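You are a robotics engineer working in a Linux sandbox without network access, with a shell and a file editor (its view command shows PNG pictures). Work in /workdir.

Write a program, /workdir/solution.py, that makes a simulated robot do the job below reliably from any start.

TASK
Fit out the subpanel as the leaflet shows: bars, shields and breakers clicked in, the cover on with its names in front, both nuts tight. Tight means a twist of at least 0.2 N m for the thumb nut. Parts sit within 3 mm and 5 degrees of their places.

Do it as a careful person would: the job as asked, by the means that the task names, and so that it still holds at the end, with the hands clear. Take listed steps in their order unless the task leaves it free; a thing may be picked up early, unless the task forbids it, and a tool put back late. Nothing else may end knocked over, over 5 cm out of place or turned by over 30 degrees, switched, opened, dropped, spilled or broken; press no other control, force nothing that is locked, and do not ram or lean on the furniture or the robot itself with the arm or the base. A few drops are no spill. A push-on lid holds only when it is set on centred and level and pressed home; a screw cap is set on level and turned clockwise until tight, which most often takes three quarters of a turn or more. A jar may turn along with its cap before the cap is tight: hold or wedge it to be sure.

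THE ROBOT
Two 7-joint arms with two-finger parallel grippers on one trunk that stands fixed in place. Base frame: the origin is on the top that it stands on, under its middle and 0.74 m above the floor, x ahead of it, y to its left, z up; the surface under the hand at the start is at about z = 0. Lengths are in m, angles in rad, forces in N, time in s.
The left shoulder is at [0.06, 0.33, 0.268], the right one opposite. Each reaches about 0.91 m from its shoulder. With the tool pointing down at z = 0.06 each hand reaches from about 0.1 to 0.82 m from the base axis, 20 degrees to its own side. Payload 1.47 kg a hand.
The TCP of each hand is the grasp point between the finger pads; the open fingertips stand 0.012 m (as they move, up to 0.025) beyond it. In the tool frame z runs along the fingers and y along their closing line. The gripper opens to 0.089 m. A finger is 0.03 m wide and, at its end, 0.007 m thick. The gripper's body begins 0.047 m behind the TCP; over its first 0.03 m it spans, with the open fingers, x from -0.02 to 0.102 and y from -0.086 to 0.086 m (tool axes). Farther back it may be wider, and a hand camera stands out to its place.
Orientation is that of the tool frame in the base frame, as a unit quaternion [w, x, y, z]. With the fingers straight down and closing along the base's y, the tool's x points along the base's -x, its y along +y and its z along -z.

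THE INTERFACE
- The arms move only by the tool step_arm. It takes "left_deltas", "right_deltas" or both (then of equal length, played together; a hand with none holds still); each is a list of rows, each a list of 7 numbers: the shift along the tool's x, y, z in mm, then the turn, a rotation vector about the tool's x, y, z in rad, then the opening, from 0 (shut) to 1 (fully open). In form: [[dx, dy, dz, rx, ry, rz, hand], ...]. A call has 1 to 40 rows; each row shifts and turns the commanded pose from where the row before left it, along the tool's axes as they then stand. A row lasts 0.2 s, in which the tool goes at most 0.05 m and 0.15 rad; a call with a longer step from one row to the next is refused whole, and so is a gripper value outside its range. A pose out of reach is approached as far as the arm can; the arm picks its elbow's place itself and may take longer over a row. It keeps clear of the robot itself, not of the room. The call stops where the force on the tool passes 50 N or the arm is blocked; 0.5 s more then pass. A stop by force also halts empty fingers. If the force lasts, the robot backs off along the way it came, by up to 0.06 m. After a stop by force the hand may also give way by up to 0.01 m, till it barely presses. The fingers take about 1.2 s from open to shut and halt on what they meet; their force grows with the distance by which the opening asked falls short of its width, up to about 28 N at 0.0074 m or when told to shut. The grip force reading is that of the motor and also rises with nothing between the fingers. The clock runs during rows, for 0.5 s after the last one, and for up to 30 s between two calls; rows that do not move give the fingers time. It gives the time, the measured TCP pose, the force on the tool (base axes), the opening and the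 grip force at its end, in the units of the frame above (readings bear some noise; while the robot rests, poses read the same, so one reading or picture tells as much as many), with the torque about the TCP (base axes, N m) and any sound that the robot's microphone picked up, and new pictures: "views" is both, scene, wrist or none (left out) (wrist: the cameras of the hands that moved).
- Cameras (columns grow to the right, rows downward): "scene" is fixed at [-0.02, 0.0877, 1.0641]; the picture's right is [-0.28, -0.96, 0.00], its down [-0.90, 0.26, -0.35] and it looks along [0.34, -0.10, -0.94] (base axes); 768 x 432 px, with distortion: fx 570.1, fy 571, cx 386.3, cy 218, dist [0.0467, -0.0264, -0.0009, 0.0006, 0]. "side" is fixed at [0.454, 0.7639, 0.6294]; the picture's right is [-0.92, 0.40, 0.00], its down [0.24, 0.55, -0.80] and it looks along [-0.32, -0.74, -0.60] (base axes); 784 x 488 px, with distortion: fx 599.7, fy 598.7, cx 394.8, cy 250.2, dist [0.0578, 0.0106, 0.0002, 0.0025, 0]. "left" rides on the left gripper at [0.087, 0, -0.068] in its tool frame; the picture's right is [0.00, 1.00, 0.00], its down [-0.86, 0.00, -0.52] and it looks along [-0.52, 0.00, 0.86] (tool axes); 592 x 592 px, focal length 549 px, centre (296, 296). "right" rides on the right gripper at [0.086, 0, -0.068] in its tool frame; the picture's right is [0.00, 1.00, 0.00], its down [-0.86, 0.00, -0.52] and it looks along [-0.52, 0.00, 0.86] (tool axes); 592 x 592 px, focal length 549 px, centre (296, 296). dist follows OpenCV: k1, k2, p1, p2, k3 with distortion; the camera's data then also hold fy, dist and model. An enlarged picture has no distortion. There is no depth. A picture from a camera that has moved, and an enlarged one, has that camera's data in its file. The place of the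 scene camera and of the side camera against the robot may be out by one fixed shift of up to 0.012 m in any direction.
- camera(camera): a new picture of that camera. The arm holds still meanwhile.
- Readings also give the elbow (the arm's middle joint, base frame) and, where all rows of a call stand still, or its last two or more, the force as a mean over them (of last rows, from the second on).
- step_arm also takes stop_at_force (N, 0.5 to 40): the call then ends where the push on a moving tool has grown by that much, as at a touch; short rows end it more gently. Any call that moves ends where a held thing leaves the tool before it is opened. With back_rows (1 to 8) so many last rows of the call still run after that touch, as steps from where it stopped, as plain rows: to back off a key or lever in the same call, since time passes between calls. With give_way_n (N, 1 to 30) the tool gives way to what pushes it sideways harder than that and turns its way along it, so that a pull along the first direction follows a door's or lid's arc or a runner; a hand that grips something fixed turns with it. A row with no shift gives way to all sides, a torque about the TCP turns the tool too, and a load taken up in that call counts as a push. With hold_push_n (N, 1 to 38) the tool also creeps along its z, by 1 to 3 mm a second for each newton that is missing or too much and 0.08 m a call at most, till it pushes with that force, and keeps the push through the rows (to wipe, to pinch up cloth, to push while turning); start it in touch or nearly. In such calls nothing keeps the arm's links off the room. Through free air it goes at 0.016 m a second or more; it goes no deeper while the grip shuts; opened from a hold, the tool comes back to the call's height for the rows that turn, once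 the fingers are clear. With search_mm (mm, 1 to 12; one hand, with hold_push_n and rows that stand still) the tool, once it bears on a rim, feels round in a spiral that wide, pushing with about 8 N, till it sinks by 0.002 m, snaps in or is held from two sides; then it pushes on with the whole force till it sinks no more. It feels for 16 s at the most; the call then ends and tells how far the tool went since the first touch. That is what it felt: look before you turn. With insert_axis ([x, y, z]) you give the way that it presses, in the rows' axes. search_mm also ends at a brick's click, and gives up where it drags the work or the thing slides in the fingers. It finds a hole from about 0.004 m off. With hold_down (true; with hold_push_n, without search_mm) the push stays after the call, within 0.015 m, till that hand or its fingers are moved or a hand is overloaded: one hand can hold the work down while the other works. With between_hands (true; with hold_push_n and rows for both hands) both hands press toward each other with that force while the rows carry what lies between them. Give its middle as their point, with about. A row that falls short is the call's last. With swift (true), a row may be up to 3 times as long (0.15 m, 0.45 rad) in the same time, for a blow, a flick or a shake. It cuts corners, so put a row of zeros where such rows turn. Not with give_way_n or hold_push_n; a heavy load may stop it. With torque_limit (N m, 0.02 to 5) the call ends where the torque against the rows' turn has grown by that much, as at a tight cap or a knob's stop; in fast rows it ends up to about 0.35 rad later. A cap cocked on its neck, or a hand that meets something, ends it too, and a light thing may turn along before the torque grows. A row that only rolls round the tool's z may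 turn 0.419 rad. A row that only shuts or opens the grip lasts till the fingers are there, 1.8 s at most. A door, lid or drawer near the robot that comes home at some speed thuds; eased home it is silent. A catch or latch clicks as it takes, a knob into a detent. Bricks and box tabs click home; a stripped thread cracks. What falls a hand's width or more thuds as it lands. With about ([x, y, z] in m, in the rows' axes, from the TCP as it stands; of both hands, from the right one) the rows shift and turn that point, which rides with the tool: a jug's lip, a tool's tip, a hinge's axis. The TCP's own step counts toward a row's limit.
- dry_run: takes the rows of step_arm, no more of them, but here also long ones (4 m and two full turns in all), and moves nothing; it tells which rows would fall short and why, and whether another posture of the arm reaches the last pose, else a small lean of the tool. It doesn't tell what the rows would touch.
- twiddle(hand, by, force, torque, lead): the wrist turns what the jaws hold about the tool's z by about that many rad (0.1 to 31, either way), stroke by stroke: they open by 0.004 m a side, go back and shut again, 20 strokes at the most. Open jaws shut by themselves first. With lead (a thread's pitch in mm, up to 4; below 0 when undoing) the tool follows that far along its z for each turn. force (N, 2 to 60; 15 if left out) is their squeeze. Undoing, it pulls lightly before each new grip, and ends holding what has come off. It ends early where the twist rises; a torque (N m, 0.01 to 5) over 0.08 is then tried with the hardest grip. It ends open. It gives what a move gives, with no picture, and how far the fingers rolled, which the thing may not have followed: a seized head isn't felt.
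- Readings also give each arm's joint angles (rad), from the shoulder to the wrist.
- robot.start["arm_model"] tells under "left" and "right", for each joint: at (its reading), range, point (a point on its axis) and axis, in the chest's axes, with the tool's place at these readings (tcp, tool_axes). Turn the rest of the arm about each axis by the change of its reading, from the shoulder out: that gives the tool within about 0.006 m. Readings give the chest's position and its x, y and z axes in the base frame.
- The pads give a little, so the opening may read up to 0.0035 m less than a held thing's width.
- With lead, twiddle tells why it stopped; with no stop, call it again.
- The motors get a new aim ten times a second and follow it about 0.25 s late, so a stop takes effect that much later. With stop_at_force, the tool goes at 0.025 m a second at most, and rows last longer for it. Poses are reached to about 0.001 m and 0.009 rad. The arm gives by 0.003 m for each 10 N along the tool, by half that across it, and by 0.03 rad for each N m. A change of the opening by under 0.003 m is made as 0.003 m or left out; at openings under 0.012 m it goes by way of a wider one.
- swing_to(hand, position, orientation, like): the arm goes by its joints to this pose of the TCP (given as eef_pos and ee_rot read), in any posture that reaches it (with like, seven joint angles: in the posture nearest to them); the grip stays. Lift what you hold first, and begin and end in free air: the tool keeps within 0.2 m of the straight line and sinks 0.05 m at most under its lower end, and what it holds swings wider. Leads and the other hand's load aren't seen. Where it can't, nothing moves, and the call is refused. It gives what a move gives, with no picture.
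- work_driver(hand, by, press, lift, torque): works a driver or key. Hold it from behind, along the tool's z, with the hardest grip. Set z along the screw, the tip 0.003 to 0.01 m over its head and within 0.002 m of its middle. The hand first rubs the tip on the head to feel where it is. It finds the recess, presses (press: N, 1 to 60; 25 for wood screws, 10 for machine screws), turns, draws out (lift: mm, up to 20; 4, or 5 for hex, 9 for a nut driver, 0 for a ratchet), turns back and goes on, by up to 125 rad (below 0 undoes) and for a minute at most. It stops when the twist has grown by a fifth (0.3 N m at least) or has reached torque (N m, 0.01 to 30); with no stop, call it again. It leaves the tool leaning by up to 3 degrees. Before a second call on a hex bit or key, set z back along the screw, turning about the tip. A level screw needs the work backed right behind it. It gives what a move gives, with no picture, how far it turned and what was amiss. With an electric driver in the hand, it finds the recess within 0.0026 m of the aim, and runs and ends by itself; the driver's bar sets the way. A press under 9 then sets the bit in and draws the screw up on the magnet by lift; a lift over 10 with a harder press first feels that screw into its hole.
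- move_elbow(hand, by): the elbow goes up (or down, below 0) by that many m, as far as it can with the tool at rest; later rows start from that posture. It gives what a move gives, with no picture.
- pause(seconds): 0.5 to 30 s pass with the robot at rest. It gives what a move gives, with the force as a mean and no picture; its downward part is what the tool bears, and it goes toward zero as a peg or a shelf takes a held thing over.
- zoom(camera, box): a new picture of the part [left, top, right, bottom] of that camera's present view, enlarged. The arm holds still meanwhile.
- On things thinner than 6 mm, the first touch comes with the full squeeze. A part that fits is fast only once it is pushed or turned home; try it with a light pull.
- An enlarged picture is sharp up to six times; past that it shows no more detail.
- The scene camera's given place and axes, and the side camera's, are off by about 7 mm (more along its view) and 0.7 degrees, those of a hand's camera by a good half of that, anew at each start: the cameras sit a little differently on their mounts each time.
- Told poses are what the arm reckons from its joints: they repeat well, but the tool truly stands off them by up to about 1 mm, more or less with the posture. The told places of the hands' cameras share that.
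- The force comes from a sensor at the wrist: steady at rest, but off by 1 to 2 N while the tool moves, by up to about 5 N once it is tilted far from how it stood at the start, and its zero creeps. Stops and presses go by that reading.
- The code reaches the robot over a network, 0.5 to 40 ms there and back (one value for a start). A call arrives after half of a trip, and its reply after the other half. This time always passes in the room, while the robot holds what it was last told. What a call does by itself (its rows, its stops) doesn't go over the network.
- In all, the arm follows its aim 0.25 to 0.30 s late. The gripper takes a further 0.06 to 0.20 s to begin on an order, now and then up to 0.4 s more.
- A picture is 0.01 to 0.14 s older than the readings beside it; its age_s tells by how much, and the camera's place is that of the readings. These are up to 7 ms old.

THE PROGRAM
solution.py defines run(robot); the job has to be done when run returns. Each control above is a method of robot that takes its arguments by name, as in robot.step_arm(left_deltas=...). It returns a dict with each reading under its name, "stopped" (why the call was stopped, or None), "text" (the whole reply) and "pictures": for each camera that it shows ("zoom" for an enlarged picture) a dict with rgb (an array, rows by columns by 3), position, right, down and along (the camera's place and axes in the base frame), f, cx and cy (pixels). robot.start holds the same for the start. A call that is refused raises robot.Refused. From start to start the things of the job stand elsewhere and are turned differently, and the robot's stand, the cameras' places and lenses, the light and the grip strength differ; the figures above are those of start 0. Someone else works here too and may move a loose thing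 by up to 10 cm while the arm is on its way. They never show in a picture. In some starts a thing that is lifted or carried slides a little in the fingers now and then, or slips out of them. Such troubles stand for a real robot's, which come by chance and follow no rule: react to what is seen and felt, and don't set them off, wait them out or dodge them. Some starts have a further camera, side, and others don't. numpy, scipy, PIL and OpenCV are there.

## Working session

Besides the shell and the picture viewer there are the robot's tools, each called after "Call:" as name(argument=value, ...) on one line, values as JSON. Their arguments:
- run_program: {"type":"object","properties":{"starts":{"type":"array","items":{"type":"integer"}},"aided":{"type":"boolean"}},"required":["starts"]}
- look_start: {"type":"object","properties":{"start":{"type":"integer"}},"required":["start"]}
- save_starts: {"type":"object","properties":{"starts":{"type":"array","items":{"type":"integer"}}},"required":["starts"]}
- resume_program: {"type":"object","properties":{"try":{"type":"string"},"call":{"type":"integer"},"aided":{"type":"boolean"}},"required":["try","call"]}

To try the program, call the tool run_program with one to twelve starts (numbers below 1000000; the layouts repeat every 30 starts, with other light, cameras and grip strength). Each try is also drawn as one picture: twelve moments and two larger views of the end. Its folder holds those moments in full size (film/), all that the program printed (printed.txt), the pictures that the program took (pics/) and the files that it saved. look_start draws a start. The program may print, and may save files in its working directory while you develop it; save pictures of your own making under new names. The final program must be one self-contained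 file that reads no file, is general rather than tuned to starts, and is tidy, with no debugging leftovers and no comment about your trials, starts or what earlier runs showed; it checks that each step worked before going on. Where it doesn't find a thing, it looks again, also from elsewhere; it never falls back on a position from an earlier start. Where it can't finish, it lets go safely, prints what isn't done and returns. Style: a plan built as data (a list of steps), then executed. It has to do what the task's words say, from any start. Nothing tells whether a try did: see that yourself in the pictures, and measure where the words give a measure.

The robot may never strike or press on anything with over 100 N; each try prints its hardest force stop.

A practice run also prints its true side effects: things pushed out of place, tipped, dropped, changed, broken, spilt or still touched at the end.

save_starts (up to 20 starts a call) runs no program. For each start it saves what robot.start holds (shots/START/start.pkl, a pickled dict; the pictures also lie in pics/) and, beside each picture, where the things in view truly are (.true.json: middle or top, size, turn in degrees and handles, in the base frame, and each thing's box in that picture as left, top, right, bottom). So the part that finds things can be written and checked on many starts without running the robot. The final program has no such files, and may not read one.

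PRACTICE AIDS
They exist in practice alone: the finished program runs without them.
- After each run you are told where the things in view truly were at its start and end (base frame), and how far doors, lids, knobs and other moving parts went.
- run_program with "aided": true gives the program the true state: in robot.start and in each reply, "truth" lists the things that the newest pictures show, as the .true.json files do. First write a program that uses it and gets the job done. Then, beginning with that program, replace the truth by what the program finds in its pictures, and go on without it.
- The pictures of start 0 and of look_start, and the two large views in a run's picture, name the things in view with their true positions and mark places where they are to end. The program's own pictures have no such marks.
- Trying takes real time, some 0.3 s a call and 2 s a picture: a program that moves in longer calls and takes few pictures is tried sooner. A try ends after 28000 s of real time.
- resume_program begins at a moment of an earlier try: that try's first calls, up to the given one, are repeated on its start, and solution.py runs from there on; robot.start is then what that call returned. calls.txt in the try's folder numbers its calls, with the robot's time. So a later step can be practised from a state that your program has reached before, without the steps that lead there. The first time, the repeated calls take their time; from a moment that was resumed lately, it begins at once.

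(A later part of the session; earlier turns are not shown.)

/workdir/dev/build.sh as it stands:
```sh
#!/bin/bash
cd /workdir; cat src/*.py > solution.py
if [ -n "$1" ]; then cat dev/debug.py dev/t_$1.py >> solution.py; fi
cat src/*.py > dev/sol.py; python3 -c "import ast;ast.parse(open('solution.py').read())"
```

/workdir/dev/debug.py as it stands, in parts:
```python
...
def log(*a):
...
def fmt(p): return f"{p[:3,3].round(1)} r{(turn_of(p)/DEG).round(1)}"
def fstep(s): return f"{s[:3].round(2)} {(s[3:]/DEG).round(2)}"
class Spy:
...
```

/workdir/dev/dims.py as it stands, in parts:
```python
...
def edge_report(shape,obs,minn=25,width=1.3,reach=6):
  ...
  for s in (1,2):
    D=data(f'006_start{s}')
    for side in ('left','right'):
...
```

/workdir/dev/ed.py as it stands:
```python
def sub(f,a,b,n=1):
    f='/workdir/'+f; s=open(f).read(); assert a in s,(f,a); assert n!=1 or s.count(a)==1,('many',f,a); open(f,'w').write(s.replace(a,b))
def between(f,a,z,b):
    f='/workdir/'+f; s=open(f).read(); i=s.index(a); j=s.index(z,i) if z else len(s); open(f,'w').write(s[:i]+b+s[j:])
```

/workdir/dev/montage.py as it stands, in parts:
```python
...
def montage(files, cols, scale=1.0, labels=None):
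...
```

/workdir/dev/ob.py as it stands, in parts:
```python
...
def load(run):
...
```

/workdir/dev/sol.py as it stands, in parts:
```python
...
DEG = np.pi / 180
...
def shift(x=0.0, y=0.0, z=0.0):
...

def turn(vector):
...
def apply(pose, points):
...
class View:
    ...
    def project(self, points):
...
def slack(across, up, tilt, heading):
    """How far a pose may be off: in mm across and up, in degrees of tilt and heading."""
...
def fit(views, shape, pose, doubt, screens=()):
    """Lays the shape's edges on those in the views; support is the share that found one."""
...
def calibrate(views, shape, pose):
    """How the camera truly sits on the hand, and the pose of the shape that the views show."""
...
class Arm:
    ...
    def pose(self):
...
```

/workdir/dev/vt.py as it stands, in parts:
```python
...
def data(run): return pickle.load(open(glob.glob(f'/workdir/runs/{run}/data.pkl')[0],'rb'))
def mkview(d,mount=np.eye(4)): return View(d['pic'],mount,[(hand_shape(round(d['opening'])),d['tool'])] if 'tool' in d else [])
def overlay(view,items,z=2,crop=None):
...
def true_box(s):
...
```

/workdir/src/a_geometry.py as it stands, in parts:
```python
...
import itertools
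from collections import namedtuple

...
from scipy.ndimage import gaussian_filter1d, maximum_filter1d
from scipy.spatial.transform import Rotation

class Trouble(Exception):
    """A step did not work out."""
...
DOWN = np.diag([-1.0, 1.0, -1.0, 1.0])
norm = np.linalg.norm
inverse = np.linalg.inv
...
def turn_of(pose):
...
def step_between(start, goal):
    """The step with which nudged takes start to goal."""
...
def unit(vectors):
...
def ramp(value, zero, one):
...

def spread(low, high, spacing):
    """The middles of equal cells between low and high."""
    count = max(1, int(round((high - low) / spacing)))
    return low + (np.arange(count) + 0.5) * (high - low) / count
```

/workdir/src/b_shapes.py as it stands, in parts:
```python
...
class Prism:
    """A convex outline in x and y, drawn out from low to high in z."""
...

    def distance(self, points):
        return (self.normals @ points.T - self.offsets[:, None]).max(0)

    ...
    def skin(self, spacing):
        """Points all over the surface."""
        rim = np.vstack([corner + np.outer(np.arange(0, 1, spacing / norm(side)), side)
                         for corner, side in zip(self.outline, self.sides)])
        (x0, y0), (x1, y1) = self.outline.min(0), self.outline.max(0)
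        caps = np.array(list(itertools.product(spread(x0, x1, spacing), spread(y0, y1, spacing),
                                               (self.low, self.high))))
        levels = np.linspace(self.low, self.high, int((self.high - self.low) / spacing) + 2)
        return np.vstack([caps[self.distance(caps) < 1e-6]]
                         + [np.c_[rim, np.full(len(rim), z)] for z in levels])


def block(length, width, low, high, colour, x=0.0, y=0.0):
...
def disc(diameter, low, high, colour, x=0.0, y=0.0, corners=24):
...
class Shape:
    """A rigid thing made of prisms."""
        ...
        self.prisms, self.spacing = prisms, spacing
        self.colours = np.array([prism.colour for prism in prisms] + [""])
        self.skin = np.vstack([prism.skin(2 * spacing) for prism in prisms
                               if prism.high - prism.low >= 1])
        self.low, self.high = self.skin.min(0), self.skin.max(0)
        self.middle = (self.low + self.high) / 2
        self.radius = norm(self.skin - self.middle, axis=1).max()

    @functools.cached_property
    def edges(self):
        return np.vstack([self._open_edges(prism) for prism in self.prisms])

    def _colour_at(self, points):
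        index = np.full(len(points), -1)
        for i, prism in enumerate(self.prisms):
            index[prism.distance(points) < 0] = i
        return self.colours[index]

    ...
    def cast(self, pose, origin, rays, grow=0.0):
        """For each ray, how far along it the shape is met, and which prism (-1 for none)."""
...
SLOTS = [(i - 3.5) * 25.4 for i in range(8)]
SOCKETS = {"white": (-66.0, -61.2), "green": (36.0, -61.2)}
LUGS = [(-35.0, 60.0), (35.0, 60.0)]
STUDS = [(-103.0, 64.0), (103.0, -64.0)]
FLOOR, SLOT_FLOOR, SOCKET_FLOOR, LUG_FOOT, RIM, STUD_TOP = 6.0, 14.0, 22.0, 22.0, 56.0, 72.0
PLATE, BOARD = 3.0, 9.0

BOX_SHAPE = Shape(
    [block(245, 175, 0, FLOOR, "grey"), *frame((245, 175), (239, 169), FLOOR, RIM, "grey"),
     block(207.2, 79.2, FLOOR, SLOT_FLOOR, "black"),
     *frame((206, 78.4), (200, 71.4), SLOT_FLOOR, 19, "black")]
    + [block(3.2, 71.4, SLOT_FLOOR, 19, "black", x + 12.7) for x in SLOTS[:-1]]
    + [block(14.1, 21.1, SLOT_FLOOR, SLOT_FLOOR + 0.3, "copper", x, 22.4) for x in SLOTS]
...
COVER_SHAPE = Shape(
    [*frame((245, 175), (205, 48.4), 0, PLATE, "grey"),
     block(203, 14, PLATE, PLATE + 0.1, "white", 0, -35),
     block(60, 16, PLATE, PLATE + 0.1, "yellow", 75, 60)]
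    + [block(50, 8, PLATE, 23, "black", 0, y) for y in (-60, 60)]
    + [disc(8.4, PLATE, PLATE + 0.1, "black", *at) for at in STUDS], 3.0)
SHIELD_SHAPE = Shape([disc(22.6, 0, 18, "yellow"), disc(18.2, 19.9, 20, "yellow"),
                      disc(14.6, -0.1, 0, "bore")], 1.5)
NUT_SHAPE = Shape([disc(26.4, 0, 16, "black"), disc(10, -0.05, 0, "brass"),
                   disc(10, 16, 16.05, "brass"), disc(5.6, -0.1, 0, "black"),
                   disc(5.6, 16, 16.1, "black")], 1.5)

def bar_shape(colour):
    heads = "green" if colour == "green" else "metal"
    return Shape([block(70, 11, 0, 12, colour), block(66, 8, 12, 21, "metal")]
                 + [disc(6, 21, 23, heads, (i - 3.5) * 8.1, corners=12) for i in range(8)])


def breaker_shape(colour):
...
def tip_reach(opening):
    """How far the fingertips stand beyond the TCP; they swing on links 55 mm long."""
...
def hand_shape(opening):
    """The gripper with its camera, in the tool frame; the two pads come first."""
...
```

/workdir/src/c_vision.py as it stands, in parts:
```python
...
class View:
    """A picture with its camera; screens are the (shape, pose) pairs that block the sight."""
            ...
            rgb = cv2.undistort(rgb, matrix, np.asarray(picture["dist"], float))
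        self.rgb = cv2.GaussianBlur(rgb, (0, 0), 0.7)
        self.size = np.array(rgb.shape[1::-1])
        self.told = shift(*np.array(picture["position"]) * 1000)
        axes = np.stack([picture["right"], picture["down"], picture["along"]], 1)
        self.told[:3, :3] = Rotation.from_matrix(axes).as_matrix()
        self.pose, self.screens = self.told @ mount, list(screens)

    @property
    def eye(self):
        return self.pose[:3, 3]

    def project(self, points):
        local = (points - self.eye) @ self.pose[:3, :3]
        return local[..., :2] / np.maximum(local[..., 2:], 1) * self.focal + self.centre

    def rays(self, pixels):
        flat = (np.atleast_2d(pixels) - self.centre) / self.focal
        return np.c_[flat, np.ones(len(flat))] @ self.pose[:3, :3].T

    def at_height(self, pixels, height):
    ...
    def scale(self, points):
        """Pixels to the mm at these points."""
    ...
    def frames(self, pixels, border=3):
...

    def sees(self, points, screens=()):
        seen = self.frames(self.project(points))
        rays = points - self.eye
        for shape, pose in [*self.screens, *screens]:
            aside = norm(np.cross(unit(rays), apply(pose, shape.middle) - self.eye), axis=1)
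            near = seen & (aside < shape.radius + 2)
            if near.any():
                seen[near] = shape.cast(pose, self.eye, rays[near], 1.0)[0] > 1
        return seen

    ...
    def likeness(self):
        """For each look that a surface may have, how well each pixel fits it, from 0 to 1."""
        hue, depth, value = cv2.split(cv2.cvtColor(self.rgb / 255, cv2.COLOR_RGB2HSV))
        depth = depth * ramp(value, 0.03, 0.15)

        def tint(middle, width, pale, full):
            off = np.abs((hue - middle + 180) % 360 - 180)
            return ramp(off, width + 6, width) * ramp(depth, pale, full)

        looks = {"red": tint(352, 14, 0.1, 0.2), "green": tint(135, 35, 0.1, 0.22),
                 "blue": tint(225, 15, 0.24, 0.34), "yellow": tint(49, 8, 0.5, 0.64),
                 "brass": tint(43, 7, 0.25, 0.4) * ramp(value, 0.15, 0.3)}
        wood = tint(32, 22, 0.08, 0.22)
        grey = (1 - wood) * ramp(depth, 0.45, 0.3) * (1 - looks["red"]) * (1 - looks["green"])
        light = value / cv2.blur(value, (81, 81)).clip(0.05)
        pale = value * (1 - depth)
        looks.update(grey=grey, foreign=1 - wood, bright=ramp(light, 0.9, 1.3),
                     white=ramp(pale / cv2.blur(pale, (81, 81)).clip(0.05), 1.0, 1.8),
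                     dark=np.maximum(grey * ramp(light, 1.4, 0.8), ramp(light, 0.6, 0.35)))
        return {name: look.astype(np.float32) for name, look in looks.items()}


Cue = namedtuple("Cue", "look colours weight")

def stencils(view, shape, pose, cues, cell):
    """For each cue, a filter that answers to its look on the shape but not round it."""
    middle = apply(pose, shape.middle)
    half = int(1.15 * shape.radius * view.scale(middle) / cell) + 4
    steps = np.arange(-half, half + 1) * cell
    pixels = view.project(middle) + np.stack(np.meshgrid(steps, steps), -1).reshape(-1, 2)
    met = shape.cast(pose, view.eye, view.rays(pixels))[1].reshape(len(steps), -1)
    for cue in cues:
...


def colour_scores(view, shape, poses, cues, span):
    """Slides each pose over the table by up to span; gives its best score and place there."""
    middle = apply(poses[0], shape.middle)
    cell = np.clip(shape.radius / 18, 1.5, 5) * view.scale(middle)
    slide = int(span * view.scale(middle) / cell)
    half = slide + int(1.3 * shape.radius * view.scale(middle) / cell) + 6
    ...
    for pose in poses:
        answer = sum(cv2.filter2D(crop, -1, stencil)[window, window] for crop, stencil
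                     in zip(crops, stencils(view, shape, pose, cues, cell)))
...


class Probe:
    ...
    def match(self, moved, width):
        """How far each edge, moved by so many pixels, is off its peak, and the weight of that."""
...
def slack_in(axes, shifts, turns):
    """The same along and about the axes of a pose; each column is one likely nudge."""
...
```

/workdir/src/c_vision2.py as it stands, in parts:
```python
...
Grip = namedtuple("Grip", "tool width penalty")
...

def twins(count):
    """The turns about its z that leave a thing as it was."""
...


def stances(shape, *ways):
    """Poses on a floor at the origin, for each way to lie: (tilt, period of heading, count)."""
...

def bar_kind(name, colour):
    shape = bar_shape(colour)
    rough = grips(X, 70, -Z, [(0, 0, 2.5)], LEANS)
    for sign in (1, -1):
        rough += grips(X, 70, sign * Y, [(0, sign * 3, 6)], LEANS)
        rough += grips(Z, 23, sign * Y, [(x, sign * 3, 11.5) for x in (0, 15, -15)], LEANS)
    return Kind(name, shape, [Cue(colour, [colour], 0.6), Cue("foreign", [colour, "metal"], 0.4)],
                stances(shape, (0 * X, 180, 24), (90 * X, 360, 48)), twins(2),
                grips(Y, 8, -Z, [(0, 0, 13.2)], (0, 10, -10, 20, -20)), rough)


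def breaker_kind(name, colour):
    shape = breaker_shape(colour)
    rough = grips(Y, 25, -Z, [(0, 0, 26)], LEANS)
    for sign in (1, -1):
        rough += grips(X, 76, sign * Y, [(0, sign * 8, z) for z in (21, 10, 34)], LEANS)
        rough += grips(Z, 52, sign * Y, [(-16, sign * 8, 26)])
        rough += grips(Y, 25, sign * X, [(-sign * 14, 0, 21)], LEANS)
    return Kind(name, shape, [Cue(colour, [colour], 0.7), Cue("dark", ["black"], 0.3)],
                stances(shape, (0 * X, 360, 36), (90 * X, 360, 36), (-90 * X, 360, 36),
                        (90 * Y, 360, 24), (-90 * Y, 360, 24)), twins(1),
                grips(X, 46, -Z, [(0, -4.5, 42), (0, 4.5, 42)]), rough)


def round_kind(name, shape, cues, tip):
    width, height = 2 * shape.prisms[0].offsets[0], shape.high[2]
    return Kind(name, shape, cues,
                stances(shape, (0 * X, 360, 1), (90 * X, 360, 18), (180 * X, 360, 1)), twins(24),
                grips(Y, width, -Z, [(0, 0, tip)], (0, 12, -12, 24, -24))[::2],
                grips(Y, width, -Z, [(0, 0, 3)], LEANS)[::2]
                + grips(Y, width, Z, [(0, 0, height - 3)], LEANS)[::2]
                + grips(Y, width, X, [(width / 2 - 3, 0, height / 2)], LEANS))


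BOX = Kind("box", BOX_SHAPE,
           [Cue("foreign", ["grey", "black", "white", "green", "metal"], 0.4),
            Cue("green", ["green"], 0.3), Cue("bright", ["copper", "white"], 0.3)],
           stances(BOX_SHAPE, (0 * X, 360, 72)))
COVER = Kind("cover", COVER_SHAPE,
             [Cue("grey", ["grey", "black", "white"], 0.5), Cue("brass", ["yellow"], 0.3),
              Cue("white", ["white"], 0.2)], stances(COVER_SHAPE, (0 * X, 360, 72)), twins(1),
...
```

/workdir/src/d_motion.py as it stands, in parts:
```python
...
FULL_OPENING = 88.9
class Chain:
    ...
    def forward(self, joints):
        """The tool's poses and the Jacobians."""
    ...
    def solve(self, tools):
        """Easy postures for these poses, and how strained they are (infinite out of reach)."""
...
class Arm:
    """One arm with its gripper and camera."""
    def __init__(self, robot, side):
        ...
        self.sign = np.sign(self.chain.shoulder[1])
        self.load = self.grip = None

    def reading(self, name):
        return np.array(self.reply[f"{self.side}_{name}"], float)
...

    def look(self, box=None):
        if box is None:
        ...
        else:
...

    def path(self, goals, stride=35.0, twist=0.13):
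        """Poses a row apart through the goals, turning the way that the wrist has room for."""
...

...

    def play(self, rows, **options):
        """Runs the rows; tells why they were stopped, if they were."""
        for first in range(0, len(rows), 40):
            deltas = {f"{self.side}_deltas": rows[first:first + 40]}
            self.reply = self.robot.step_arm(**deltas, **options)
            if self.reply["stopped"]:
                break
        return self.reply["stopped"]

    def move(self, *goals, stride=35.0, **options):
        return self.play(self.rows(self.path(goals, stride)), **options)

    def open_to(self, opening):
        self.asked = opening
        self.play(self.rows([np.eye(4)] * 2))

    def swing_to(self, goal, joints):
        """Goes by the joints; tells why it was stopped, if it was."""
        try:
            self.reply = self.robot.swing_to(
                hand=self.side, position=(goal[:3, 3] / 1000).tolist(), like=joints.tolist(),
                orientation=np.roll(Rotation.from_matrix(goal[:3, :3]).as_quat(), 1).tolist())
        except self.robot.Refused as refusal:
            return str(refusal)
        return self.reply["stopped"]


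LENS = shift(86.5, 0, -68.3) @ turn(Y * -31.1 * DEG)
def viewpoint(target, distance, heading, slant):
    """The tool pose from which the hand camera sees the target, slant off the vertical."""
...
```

View /workdir/view/m.png

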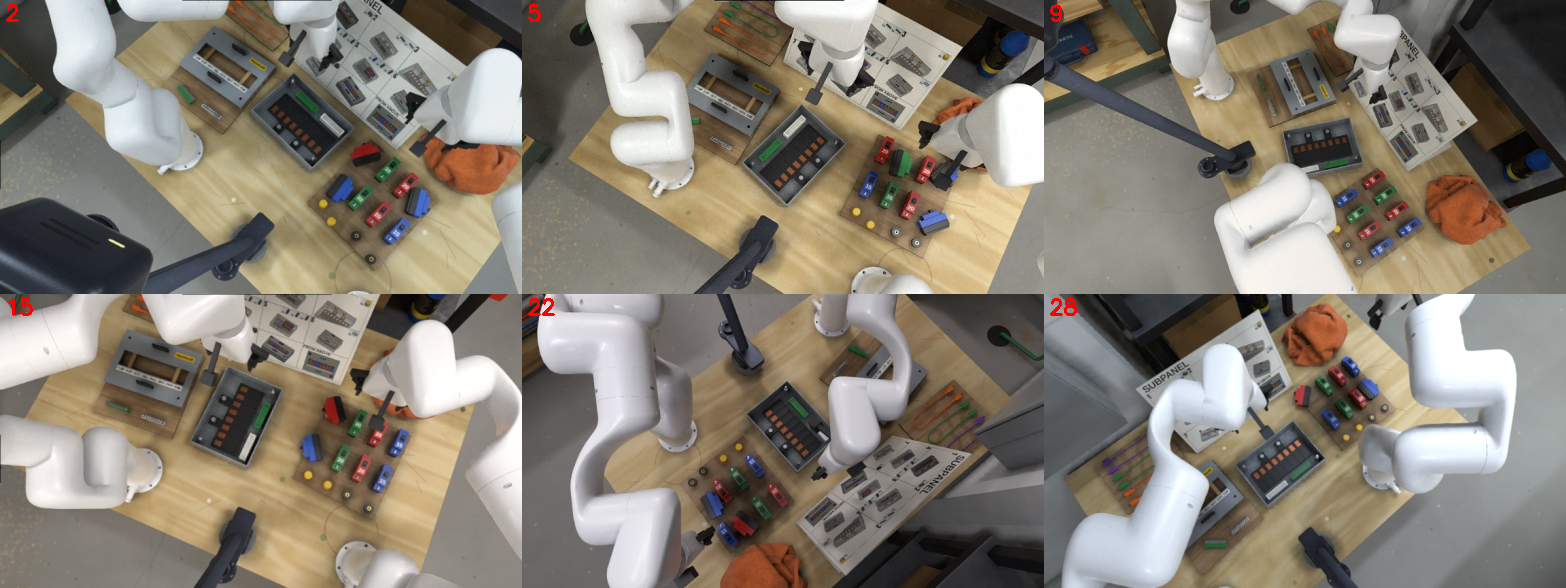

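```bash
cd /workdir/dev; python3 - <<'E'
from ed import *
f='src/b_shapes.py'
sub(f,'''    def distance(self, points):''','''    def moved(self, pose):
        """The prism at an upright pose."""
        return Prism(self.outline @ pose[:2, :2].T + pose[:2, 3], self.low + pose[2, 3],
                     self.high + pose[2, 3], self.colour, self.smooth)

    def distance(self, points):''')
sub(f,'''

def bar_shape''','''LEAFLET_SHAPE = Shape(
    [block(420, 300, -4, 0, "paper"), block(99, 68, 0, 0.1, "black", 137, -106)]
    + [block(0.7, 262, 0, 0.1, "black", (i - 1.5) * 134.5, -12) for i in range(4)]
    + [block(403.5, 0.7, 0, 0.1, "black", 0, i * 87.3 - 143) for i in range(4)], 5.0)


def bar_shape''')
E
./build.sh; python3 - <<'E'
from dims import *
obs=[];ims=[]
for s in (1,2):
    D=data(f'006_start{s}'); VV=[]
    for side in ('left','right'):
        V=[mkview(d) for d in D if d['side']==side and d['tag'] in('mid','cal')]
        m,p=calibrate(V,BOX_SHAPE,true_box(s)); VV+=V
        if side=='left': v=mkview([d for d in D if d['tag']=='leaf'][0],m)
    best=max((fit([v],LEAFLET_SHAPE,shift(572,p[1,3]-40+dy,135)@turn(Z*-np.pi/2)@turn(X*60*DEG),slack(8,3,1,2)) for dy in (-30,-15,0,15,30)),key=lambda f:f.support)
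    f=fit([v]+VV,LEAFLET_SHAPE,best.pose,slack(2,2,.5,.5)); print(fmt(f.pose),f.support,best.support,np.arccos(f.pose[2,2])/DEG, p[:3,3])
    obs+=[(u,f.pose,[]) for u in [v]+VV]; ims.append(overlay(v,[(LEAFLET_SHAPE,f.pose)],1.3))
    g=np.stack(np.meshgrid(np.arange(60,215,.25),np.arange(-50,-155,-.25),[0]),-1)[:,:,0]
    ims.append(cv2.remap(v.rgb,v.project(apply(f.pose,g)).astype(np.float32),None,cv2.INTER_CUBIC)[...,::-1].clip(0,255).astype(np.uint8))
edge_report(LEAFLET_SHAPE,obs,20,2.5,8)
cv2.imwrite('/workdir/view/m.png',montage([ims[2],ims[3]],2))
E
```

```text
[581.8 -32.  135.6] r[ 46.07 -45.63 -80.32] 0.7965178283557631 0.8345688263805601 58.99067768353443 [297.57  15.27   0.79]
[570.7  75.7 135.3] r[ 45.31 -47.72 -83.61] 0.8111873820444001 0.8323917191104641 59.36707318313184 [355.27 124.15   0.11]
x -149.9,-0.1 >-0.37,-0.45 w0.77 | x -143.3,0.1 >+0.02,-0.44 w0.70 | x -143.0,0.1 >-0.38,-0.47 w0.62 | x -142.7,0.1 >-0.44,-0.44 w0.71 | x -140.0,0.1 >+0.10,-0.89 w0.82 | x -72.0,0.1 >+1.49,+1.79 w0.77 | x -56.0,0.1 >+0.56,+0.81 w0.76 | x -55.4,0.1 >+0.07,-0.37 w0.76 | x 31.2,0.1 >-0.66,+0.10 w0.71 | x 31.9,0.1 >+0.74,-0.12 w0.73 | x 118.5,0.1 >+0.25,-0.01 w0.75 | x 119.2,0.1 >+0.47,-0.00 w0.79 | x 149.9,-0.1 >+0.69,+0.02 w0.82 | y -209.9,-0.1 >-0.12,-0.12 w0.82 | y -202.1,0.1 >+0.91,-0.18 w0.62 | y -201.4,0.1 >+0.18,-0.04 w0.71 | y -67.6,0.1 >+0.12,+0.36 w0.77 | y -66.9,0.1 >-0.58,+0.31 w0.73 | y 66.9,0.1 >+0.23,+0.25 w0.72 | y 67.6,0.1 >-0.50,+1.02 w0.73 | y 87.5,0.1 >-0.52,-0.47 w0.82 | y 186.5,0.1 >-2.99,-0.87 w0.24 | y 201.4,0.1 >+0.78,-0.45 w0.66 | y 202.1,0.1 >+0.10,+0.06 w0.69 | y 209.9,-0.1 >+0.83,-0.34 w0.71 | 
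```

View /workdir/view/m.png

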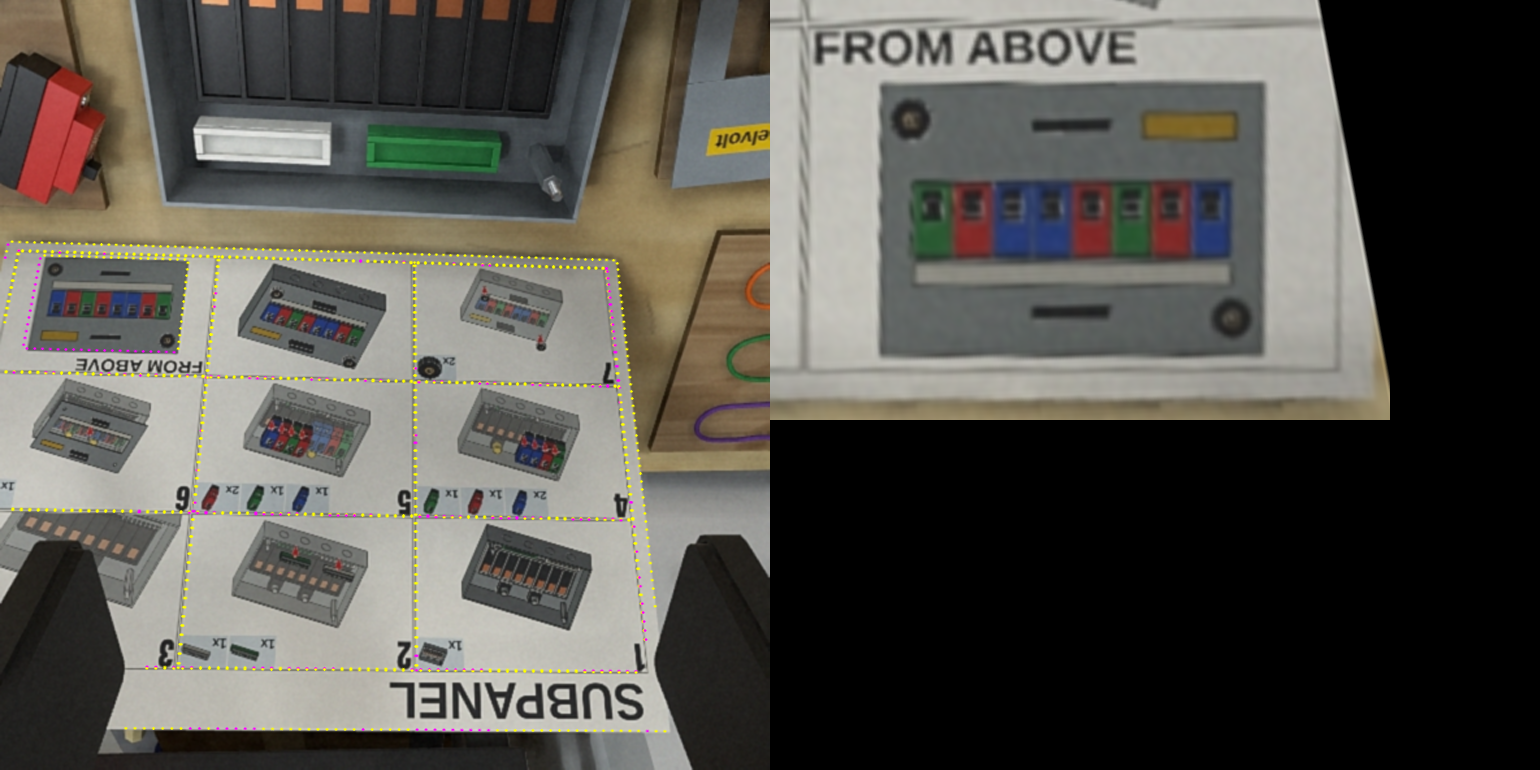

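```bash
cd /workdir/dev; python3 - <<'E'
from ed import *
f='src/a_geometry.py'
sub(f,"from scipy.spatial.transform","from scipy.spatial import cKDTree\nfrom scipy.spatial.transform")
sub(f,"from collections import namedtuple","from collections import Counter, namedtuple")
sub(f,'''def spread(''','''def lattice(*axes):
    """All combinations of the values along the axes, one to a row."""
    return np.stack(np.meshgrid(*axes), -1).reshape(-1, len(axes)).astype(float)


def spread(''')
f='src/b_shapes.py'
sub(f,'block(99, 68, 0, 0.1, "black", 137, -106)','block(96.4, 68, 0, 0.1, "ink", *TOP_VIEW)')
sub(f,'0, 0.1, "black", (i - 1.5)','0, 0.1, "ink", (i - 1.5)')
sub(f,'0, 0.1, "black", 0, i','0, 0.1, "ink", 0, i')
sub(f,"PLATE, BOARD = 3.0, 9.0\n","PLATE, BOARD = 3.0, 9.0\nTOP_VIEW, TOP_VIEW_SCALE = (135.6, -104.8), 0.394\n")
sub(f,'''        caps = np.array(list(itertools.product(spread(x0, x1, spacing), spread(y0, y1, spacing),
                                               (self.low, self.high))))''','''        caps = lattice(spread(x0, x1, spacing), spread(y0, y1, spacing), (self.low, self.high))''')

f='src/c_vision.py'
between(f,"    def sees(self","    @functools.cached_property\n    def likeness",'''    def cast(self, rays, solids, grow=1.0):
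        """How far along each ray a screen or one of the solids is met, and the colour there."""
        reach, colours = np.full(len(rays), np.inf), np.full(len(rays), "", "U8")
        for shape, pose in [*self.screens, *solids]:
            aside = norm(np.cross(unit(rays), apply(pose, shape.middle) - self.eye), axis=1)
            near = np.flatnonzero(aside < shape.radius + 2 * grow)
            if len(near):
                met, prisms = shape.cast(pose, self.eye, rays[near], grow)
                first = met < reach[near]
                reach[near[first]], colours[near[first]] = met[first], shape.colours[prisms[first]]
        return reach, colours

    def sees(self, points, screens=()):
        seen = self.frames(self.project(points))
        seen[seen] = self.cast(points[seen] - self.eye, screens)[0] > 1
        return seen

    def sample(self, look, pixels):
        columns, rows = np.moveaxis(np.rint(pixels.clip(0, self.size - 1)).astype(int), -1, 0)
        return self.likeness[look][rows, columns]

''')
sub(f,'''                 "brass": tint(43, 7, 0.25, 0.4) * ramp(value, 0.15, 0.3)}''','''                 "brass": tint(43, 7, 0.25, 0.4) * ramp(value, 0.15, 0.3),
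                 "orange": tint(17, 8, 0.55, 0.68)}''')
sub(f,'''        looks.update(grey=grey, foreign=1 - wood, bright=ramp(light, 0.9, 1.3),
''','''        looks.update(grey=grey, foreign=1 - wood, bright=ramp(light, 0.9, 1.3), value=value,
                     paper=ramp(pale / np.percentile(pale, 90), 0.6, 0.8) * ramp(depth, 0.3, 0.2),
''')
between(f,"def stencils(","def colour_scores",'''def stencils(view, shape, pose, cues, cell, screens=None):
    """For each cue, pixels round a shape, and weights that favour the cue's look on it alone.

    With screens, only what is in sight counts. Pale flanks mirror the wood, so they count little.
    """
    middle = apply(pose, shape.middle)
    half = int(1.15 * shape.radius * view.scale(middle) / cell) + 4
    steps = np.arange(-half, half + 1) * cell
    pixels = view.project(middle) + lattice(steps, steps)
    rays = view.rays(pixels)
    reach, met = shape.cast(pose, view.eye, rays)
    flank = shape.cast(shift(z=0.2) @ pose, view.eye, rays)[0] > reach - 0.1
    seen = np.ones(len(rays), bool)
    if screens is not None:
        limit = np.where(met < 0, view.focal[0] / view.scale(middle), reach)
        seen = view.frames(pixels) & (view.cast(rays, screens, 0.0)[0] > limit)
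    for cue in cues:
        on = np.isin(shape.colours, cue.colours)[met]
        grown = cv2.dilate(np.uint8(on).reshape(len(steps), -1), np.ones((5, 5), np.uint8))
        ring = (grown.ravel() > on) * seen
        inside = on * seen * np.where(flank & ("white" in cue.colours), 0.1, 1)
        weights = inside / max(inside.sum(), 1) - ring / max(ring.sum(), 1)
        yield pixels, np.float32(cue.weight * weights).reshape(len(steps), -1)


def cell_size(view, shape, pose):
    return np.clip(shape.radius / 18, 1.5, 8) * view.scale(apply(pose, shape.middle))


def colour_score(view, shape, pose, cues, screens):
    """How well the colours in a view agree with a shape at this pose."""
    found = stencils(view, shape, pose, cues, cell_size(view, shape, pose), screens)
    return sum(view.sample(cue.look, pixels) @ weights.ravel()
               for cue, (pixels, weights) in zip(cues, found))


''')
sub(f,"    cell = np.clip(shape.radius / 18, 1.5, 5) * view.scale(middle)\n","    cell = cell_size(view, shape, poses[0])\n")
sub(f,"cv2.filter2D(crop, -1, stencil)[window, window] for crop, stencil","cv2.filter2D(crop, -1, weights)[window, window] for crop, (_, weights)")

f='src/c_vision2.py'
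between(f,"Grip = ","def twins",'''Grip = namedtuple("Grip", "tool width penalty firm")
Kind = namedtuple("Kind", "name shape cues stances twins lookalikes grips pokes",
                  defaults=([np.eye(4)], [], [], []))
LEANS = (0, 15, -15, 30, -30, 45, -45)
ABOUT_FACE, UPSIDE_DOWN = turn(Z * np.pi), turn(X * np.pi)


def grips(closing, width, approach, tips, leans=(0,), firm=False):
    """Tool poses in a thing's frame, such that the fingers end level with one of the tips.

    In a firm grip the fingertips stand on a shoulder of the thing, so they can press it home.
    """
    found = []
    for (rank, tip), lean, sign in itertools.product(enumerate(tips), leans, (1, -1)):
        tool, angle = shift(*tip), sign * lean * DEG
        tool[:3, :3] = np.stack([sign * np.cross(closing, approach), sign * closing, approach], 1)
        corner = -np.sign(angle) * 15
        tool = (tool @ shift(corner * np.cos(2 * angle)) @ turn(Y * angle)
                @ shift(-corner, 0, -tip_reach(width)))
        found.append(Grip(tool, width, 0.1 * rank + abs(angle) + 1.5 * (not firm), firm))
    return found


''')
between(f,"def bar_kind",None,'''def bar_kind(name, colour):
    shape = bar_shape(colour)
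    holds = (grips(Y, 8, -Z, [(0, 0, 13.2)], (0, 10, -10, 20, -20), firm=True)
             + grips(X, 70, -Z, [(0, 0, 2.5)], LEANS))
    for sign in (1, -1):
        holds += grips(X, 70, sign * Y, [(0, sign * 3, 6)], LEANS)
        holds += grips(Z, 23, sign * Y, [(x, sign * 3, 11.5) for x in (0, 18, -18)], LEANS)
    return Kind(name, shape, [Cue(colour, [colour], 0.5), Cue("foreign", [colour, "metal"], 0.5)],
                stances(shape, (0 * X, 180, 24), (90 * X, 360, 48)), twins(2), [], holds,
                grips(Y, 0, -Z, [(0, 0, 23)]))


def breaker_kind(name, colour):
    shape = breaker_shape(colour)
    holds = (grips(X, 46, -Z, [(0, -6, 42), (0, 6, 42)], firm=True)
             + grips(Y, 25, -Z, [(0, 0, 26)], LEANS))
    for sign in (1, -1):
        holds += grips(X, 76, sign * Y, [(0, sign * 7, z) for z in (20, 8, 36)], LEANS)
        holds += grips(Z, 52, sign * Y, [(-15, sign * 7, 26)], LEANS[:3])
        holds += grips(Y, 25, sign * X, [(-sign * 14, 0, 21)], LEANS[:3])
    return Kind(name, shape, [Cue(colour, [colour], 0.7), Cue("dark", ["black"], 0.3)],
                stances(shape, (0 * X, 360, 36), (90 * X, 360, 36), (-90 * X, 360, 36),
                        (90 * Y, 360, 24), (-90 * Y, 360, 24)), twins(1), [ABOUT_FACE], holds,
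                grips(X, 0, -Z, [(-7, -6, 52), (-7, 6, 52)]))


def round_kind(name, shape, cues, lookalikes):
    width, height = 2 * shape.prisms[0].offsets[0], max(prism.high for prism in shape.prisms)
    ways = [(0 * X, 360, 1), (90 * X, 360, 18)] + [(180 * X, 360, 1)] * len(lookalikes)
    holds = (grips(Y, width, -Z, [(0, 0, 4)], (0, 12, -12, 24, -24, 36, -36))[::2]
             + grips(Y, width, Z, [(0, 0, height - 3)], LEANS)[::2]
             + grips(Y, width, X, [(width / 2 - 3, 0, height / 2)], LEANS))
    return Kind(name, shape, cues, stances(shape, *ways), twins(24), lookalikes, holds,
                grips(Y, 0, -Z, [(0, 0, height)])[:1])


LEAFLET = Kind("leaflet", LEAFLET_SHAPE, [Cue("paper", ["paper"], 1.0)],
               [[shift(z=135) @ turn(Z * heading * DEG) @ turn(X * 59.3 * DEG)
                 for heading in range(-114, -63, 3)]])
BOX = Kind("box", BOX_SHAPE,
           [Cue("foreign", ["grey", "black", "green", "red", "blue", "metal"], 0.4),
            Cue("green", ["green"], 0.3), Cue("bright", ["copper", "white"], 0.3)],
           stances(BOX_SHAPE, (0 * X, 360, 72)))
COVER = Kind("cover", COVER_SHAPE,
             [Cue("grey", ["grey", "black", "white"], 0.5), Cue("brass", ["yellow"], 0.3),
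              Cue("white", ["white"], 0.2)], stances(COVER_SHAPE, (0 * X, 360, 72)),
             grips=grips(Y, 8, -Z, [(0, 60, 5.5), (0, -60, 5.5)], firm=True))
SHIELD = round_kind("lug shield", SHIELD_SHAPE, [Cue("yellow", ["yellow", "bore"], 1.0)],
                    [shift(z=20) @ UPSIDE_DOWN])
NUT = round_kind("thumb nut", NUT_SHAPE,
                 [Cue("dark", ["black"], 0.7), Cue("brass", ["brass"], 0.3)], [])
NEUTRAL_BAR, GROUND_BAR = bar_kind("neutral bar", "white"), bar_kind("ground bar", "green")
BREAKERS = {colour: breaker_kind(f"{amps} A breaker", colour)
            for amps, colour in ((15, "blue"), (20, "red"), (30, "green"))}


# ---------------------------------------------------------------- finding things

Sighting = namedtuple("Sighting", "pose colour support")
TINTS = {"red": ["red", "copper"], "green": ["green"], "blue": ["blue"],
         "yellow": ["yellow", "bore"], "brass": ["brass", "yellow", "copper"]}


def merit(sighting):
    return sighting.colour + sighting.support


def examine(views, kind, pose, doubt, screens):
    """Fits a thing's pose to some views and rates the match."""
    found = fit(views, kind.shape, pose, doubt, screens)
    colours = [colour_score(view, kind.shape, found.pose, kind.cues, screens) for view in views]
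    return Sighting(found.pose, float(np.mean(colours)), found.support)


def search(view, kind, spot, span, screens):
    """The best matches for a thing that lies in any of its ways within span of a spot."""
    trials = []
    for group in kind.stances:
        poses = [shift(*spot) @ pose for pose in group]
        scored = list(colour_scores(view, kind.shape, poses, kind.cues, span))
        scores = np.array([score for score, _ in scored])
        trials += itertools.compress(scored, scores >= maximum_filter1d(scores, 7, mode="wrap"))
    trials.sort(key=lambda trial: -trial[0])
    doubt = slack(max(2, kind.shape.radius / 30), 4, 0.3, 3)
    return [examine([view], kind, pose, doubt, screens)
            for score, pose in trials[:4] if score > max(0.15, trials[0][0] - 0.15)]


def likely_spots(view, kind, solids, count):
    """The places where a view shows the most of a thing's looks that the solids don't explain."""
    pixels = lattice(*(np.arange(0, length, 4) for length in view.size))
    rays = view.rays(pixels)
    reach, colours = view.cast(rays, solids, 2.0)
    floors = np.maximum(view.eye[2] + np.minimum(rays[:, 2], -0.05) * reach - 2, BOARD / 2)
    points = view.at_height(pixels, floors[:, None] + apply(kind.stances[0][0], kind.shape.middle)[2])
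    look = sum(cue.weight * view.sample(cue.look, pixels)
               * (~np.isin(colours, TINTS[cue.look]) if cue.look in TINTS else colours == "")
               for cue in kind.cues)
    look *= ~np.isin(colours, ["paper", "ink"]) & (floors < 100) & (norm(points, axis=1) < 900)
    look = np.float32(look).reshape(-1, len(range(0, view.size[0], 4)))
    size = kind.shape.radius * view.scale(view.at_height(view.size / 2, BOARD)[0])
    blobs = (cv2.GaussianBlur(look, (0, 0), size / 10, borderType=cv2.BORDER_CONSTANT)
             - 0.7 * cv2.GaussianBlur(look, (0, 0), size / 4)).ravel()
    for _ in range(count):
        best = blobs.argmax()
        if blobs[best] < 0.03:
            return
        yield np.r_[points[best, :2], floors[best]]
        blobs[norm(pixels - pixels[best], axis=1) < 0.9 * size] = 0


def read_order(view, leaflet):
    """The breakers in the leaflet's picture from above, left to right; None if unclear."""
    patches = (lattice(TOP_VIEW[0] + TOP_VIEW_SCALE * np.array(SLOTS), TOP_VIEW[1] - 5, 0)[:, None]
               + lattice((-3, 0, 3), (-2, 0, 2), 0))
    readings = [np.array([view.sample(colour, view.project(apply(leaflet, patches + off))).mean(1)
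                          for colour in BREAKERS]) for off in lattice(range(-4, 5), (-3, 0, 3), 0)]
    best = max(readings, key=lambda reading: reading.max(0).sum())
    second, first = np.sort(best, axis=0)[1:]
    if (first - second).min() < 0.3:
        return None
    return [list(BREAKERS.values())[i] for i in best.argmax(0)]


def find_cloth(views, solids):
    """Points that look like the wiping cloth in every view that shows them."""
    points = lattice(range(100, 700, 10), range(-700, 700, 10), range(10, 130, 10))
    votes = np.zeros(len(points))
    for view in views:
        pixels = view.project(points)
        orange = view.frames(pixels) & (view.sample("orange", pixels) > 0.4)
        votes[orange] += np.isinf(view.cast(points[orange] - view.eye, solids, 5.0)[0])
    points = points[votes >= 2]
    for view in views:
        orange = np.max([view.sample("orange", view.project(points) + off)
                         for off in lattice((-2, 2), (-2, 2))], axis=0) > 0.2
        points = points[orange | ~view.sees(points, solids)]
    return points


''')

f='src/d_motion.py'
sub(f,"        self.load = self.grip = None\n","        self.load = self.grip = None\n        self.clicked = False\n")
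between(f,"    def look(self","    def path(",'''    def call(self, control, **arguments):
        """Runs one of the robot's controls; tells why it was stopped, if it was."""
        try:
            self.reply = control(**arguments)
        except self.robot.Refused as refusal:
            return f"refused: {refusal}"
        self.clicked |= any(sound in str(self.reply.get("heard")) for sound in ("snap", "click"))
        return self.reply["stopped"]

    def look(self):
        picture = self.robot.camera(camera=self.side)["pictures"][self.side]
        return View(picture, self.mount, [self.solid])

''')
sub(f,'''    def call(self''','''    @property
    def solid(self):
        return hand_shape(round(self.opening)), self.pose

    def call(self''')
between(f,"    def play(self","LENS =",'''    def play(self, rows, **options):
        for first in range(0, len(rows), 40):
            deltas = {f"{self.side}_deltas": rows[first:first + 40]}
            stopped = self.call(self.robot.step_arm, **deltas, **options)
            if stopped:
                return stopped
        return None

    def move(self, *goals, stride=35.0, **options):
        return self.play(self.rows(self.path(goals, stride)), **options)

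    def open_to(self, opening):
        if opening != self.asked:
            self.asked = opening
            self.play(self.rows([np.eye(4)] * 2))

    def push_down(self, force, rows, **options):
        return self.play(self.rows([np.eye(4)] * (rows + 1)), hold_push_n=force,
                         insert_axis=(-self.pose[2, :3]).tolist(), **options)

    def swing_to(self, goal, joints):
        attitude = np.roll(Rotation.from_matrix(goal[:3, :3]).as_quat(), 1)
        return self.call(self.robot.swing_to, hand=self.side, like=joints.tolist(),
                         position=(goal[:3, 3] / 1000).tolist(), orientation=attitude.tolist())


''')
E
cat > ../src/e_bench.py <<'E'
# ---------------------------------------------------------------- the bench

GAP, STANDOFF = 7.0, 70.0
APPROACH = [shift(z=-back) for back in (0, 20, 45, STANDOFF)]
SHOULDER_SHAPE = Shape([disc(240, -50, 60, "white")], 7.0)


class Thing:
    """A thing on the bench; the pose of a lost one is where it was last known to be."""

    def __init__(self, kind, pose):
        self.kind, self.pose, self.lost = kind, pose, False

    @property
    def shape(self):
        return self.kind.shape

    @property
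    def points(self):
        return apply(self.pose, self.shape.skin)

    @property
    def middle(self):
        return apply(self.pose, self.shape.middle)

    def attach(self, part, seat):
        """Makes a fitted part one with this thing."""
        prisms = self.shape.prisms + [prism.moved(seat) for prism in part.shape.prisms]
        self.kind = self.kind._replace(shape=Shape(prisms, self.shape.spacing))


def hand_clearance(tool, opening, points, floor=-np.inf):
    """The room round the hand; the farther from the fingertips, the more is kept in reserve."""
    hand = hand_shape(round(opening))
    near, distances = hand.near(tool, points, 25)
    heights = hand.skin @ tool[2, :3] + tool[2, 3] - floor
    behind = np.minimum(np.r_[near[:, 2], hand.skin[:, 2]], 0)
    return min((np.r_[distances, heights] + 0.06 * behind).min(), 25)


def crowding(tool, width, points, floor=-np.inf, ways=APPROACH):
    """The cost of the room to grip or let go at a tool pose and to move these ways from it."""
    room = hand_clearance(tool, width, points, floor)
    for way in ways:
        if room > 0.7:
            room = min(room, hand_clearance(tool @ way, width + GAP * (width > 0), points, floor))
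    return 2 / room if room > 0.7 else np.inf


def easiest(arm, tools, width, points, floor, ways=APPROACH):
    """The cost and the index of the best of some tool poses; the cost is infinite if none does."""
    tools = np.array(tools)
    chosen, best = np.flatnonzero(tools[:, 2, 2] < -0.3), (np.inf, 0)
    if len(chosen):
        stops = tools[chosen], tools[chosen] @ ways[-1], shift(z=STANDOFF) @ tools[chosen]
        strains = arm.chain.solve(np.concatenate(stops))[1].reshape(len(stops), -1).max(0)
        for strain, i in sorted(zip(strains, chosen)):
            if strain + 0.3 < best[0]:
                best = min(best, (strain + crowding(tools[i], width, points, floor, ways), i))
    return best


class Bench:
    """Where everything is, as far as it is known."""

    def __init__(self, arms):
        self.arms, self.things, self.views = arms, [], []
        posts = [disc(110, 0, 40, "dark"), disc(70, 0, 600, "dark"),
                 block(120, 60, 0, 130, "dark", 50)]
        for arm in arms:
            x, y, height = arm.chain.shoulder
            posts += [disc(148, 0, 45, "white", x, y), disc(136, 45, 90, "white", x, y),
                      disc(120, 90, height + 60, "white", x, y)]
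        self.posts = Shape(posts, 5.0)
        self.fixtures = self.posts.skin

    def all(self, kind):
        return [thing for thing in self.things if thing.kind.name == kind.name]

    @property
    def box(self):
        return self.all(BOX)[0]

    @property
    def lost(self):
        return [thing for thing in self.things if thing.lost]

    def other(self, arm):
        return self.arms[arm is self.arms[0]]

    def solids(self, *without):
        return [(thing.shape, thing.pose) for thing in self.things
                if not thing.lost and thing not in without]

    def points(self, arm, *without):
        """Points on all that an arm has to keep clear of, but for the other hand."""
        return np.vstack([self.fixtures, SHOULDER_SHAPE.skin + self.other(arm).chain.shoulder]
                         + [apply(pose, shape.skin) for shape, pose in self.solids(*without)])

    def best_tool(self, arm, thing, grip, pose, ways=APPROACH):
        """The cost and the tool pose of the easiest way to hold a thing at a pose with a grip."""
        tools = [pose @ twin @ grip.tool for twin in thing.kind.twins]
        if min(tool[2, 2] for tool in tools) > -0.3:
            return np.inf, None
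        floor = min(apply(pose, thing.shape.skin)[:, 2].min(), BOARD)
        cost, index = easiest(arm, tools, grip.width, self.points(arm, thing), floor, ways)
        return cost, tools[index]

    def room_along(self, arm, tools, points):
        """The least room round the hand and its load at each of these tool poses."""
        floor = 100 if self.lost else BOARD
        for tool in tools:
            room = hand_clearance(tool, arm.opening, points, floor)
            if arm.load:
                pose = tool @ inverse(arm.grip.tool)
                room = min(arm.load.shape.near(pose, points, 25)[1].min(initial=room),
                           apply(pose, arm.load.shape.skin)[:, 2].min() - floor)
            yield room

    def overlap(self, shape, pose):
        """The share of a shape's surface that would lie inside known things."""
        points = apply(pose, shape.skin)
        inside = sum((solid.near(at, points, 0)[1] < -1.5).sum() for solid, at in self.solids())
        return inside / len(points)

    def sightings(self, views, kind, count):
        """The matches for a kind of thing in some views, the best first."""
        solids, found = self.solids() + [(self.posts, np.eye(4))], []
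        for view in views:
            for spot in likely_spots(view, kind, solids, count + 2):
                if any(norm((apply(old.pose, kind.shape.middle) - spot)[:2]) < 0.8 * kind.shape.radius
                       for old in found if merit(old) > 1.2):
                    continue
                for first in search(view, kind, spot, 0.8 * kind.shape.radius, solids):
                    above = apply(first.pose, kind.shape.skin[::7]) + 3 * Z
                    showing = [other for other in views
                               if other is view or other.sees(above, solids).mean() > 0.7]
                    if merit(first) > 0.8:
                        found.append(examine(showing, kind, first.pose, slack(2, 4, 0.5, 1.5), solids))
        return sorted(found, key=merit, reverse=True)

    def spot_lost(self, views, things):
        """Looks for these things in some views, as far as they are lost."""
        for name, count in Counter(thing.kind.name for thing in things if thing.lost).items():
            wanted = [thing for thing in things if thing.lost and thing.kind.name == name]
            kind = wanted[0].kind
            for seen in self.sightings(views, kind, count):
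                taken = any(norm(apply(seen.pose, kind.shape.middle) - other.middle) < 15
                            for other in self.all(kind) if not other.lost)
                if (wanted and not taken and seen.colour > 0.35 and merit(seen) > 1.05
                        and self.overlap(kind.shape, seen.pose) < 0.1):
                    thing = wanted.pop()
                    thing.pose, thing.lost = seen.pose, False

    def free_spots(self, arm, thing):
        """Places on bare, even wood with room for a thing, the handiest first."""
        spots = lattice(range(100, 500, 20), range(-660, 660, 20), 0)
        room = cKDTree(self.points(arm, thing)[:, :2]).query(spots[:, :2])[0] - thing.shape.radius
        reach = norm((spots - arm.chain.shoulder)[:, :2], axis=1)
        costs = (norm(spots - thing.middle, axis=1) + 300 * ramp(room, 60, 15)
                 + 300 * ramp(reach, 280, 220))
        patch = lattice(*[np.linspace(-1, 1, 15)] * 2, 0)
        patch = patch[norm(patch, axis=1) < 1] * (thing.shape.radius + 8)
        given = []
        for i in np.argsort(costs):
            if room[i] < 15 or not 220 < reach[i] < 640 or any(norm(spots[i] - old) < 50
                                                               for old in given):
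                continue
            for view in self.views:
                if view.sees(spots[i] + patch).all():
                    pixels = view.project(spots[i] + patch)
                    dim, bright = np.percentile(view.sample("value", pixels), (3, 97))
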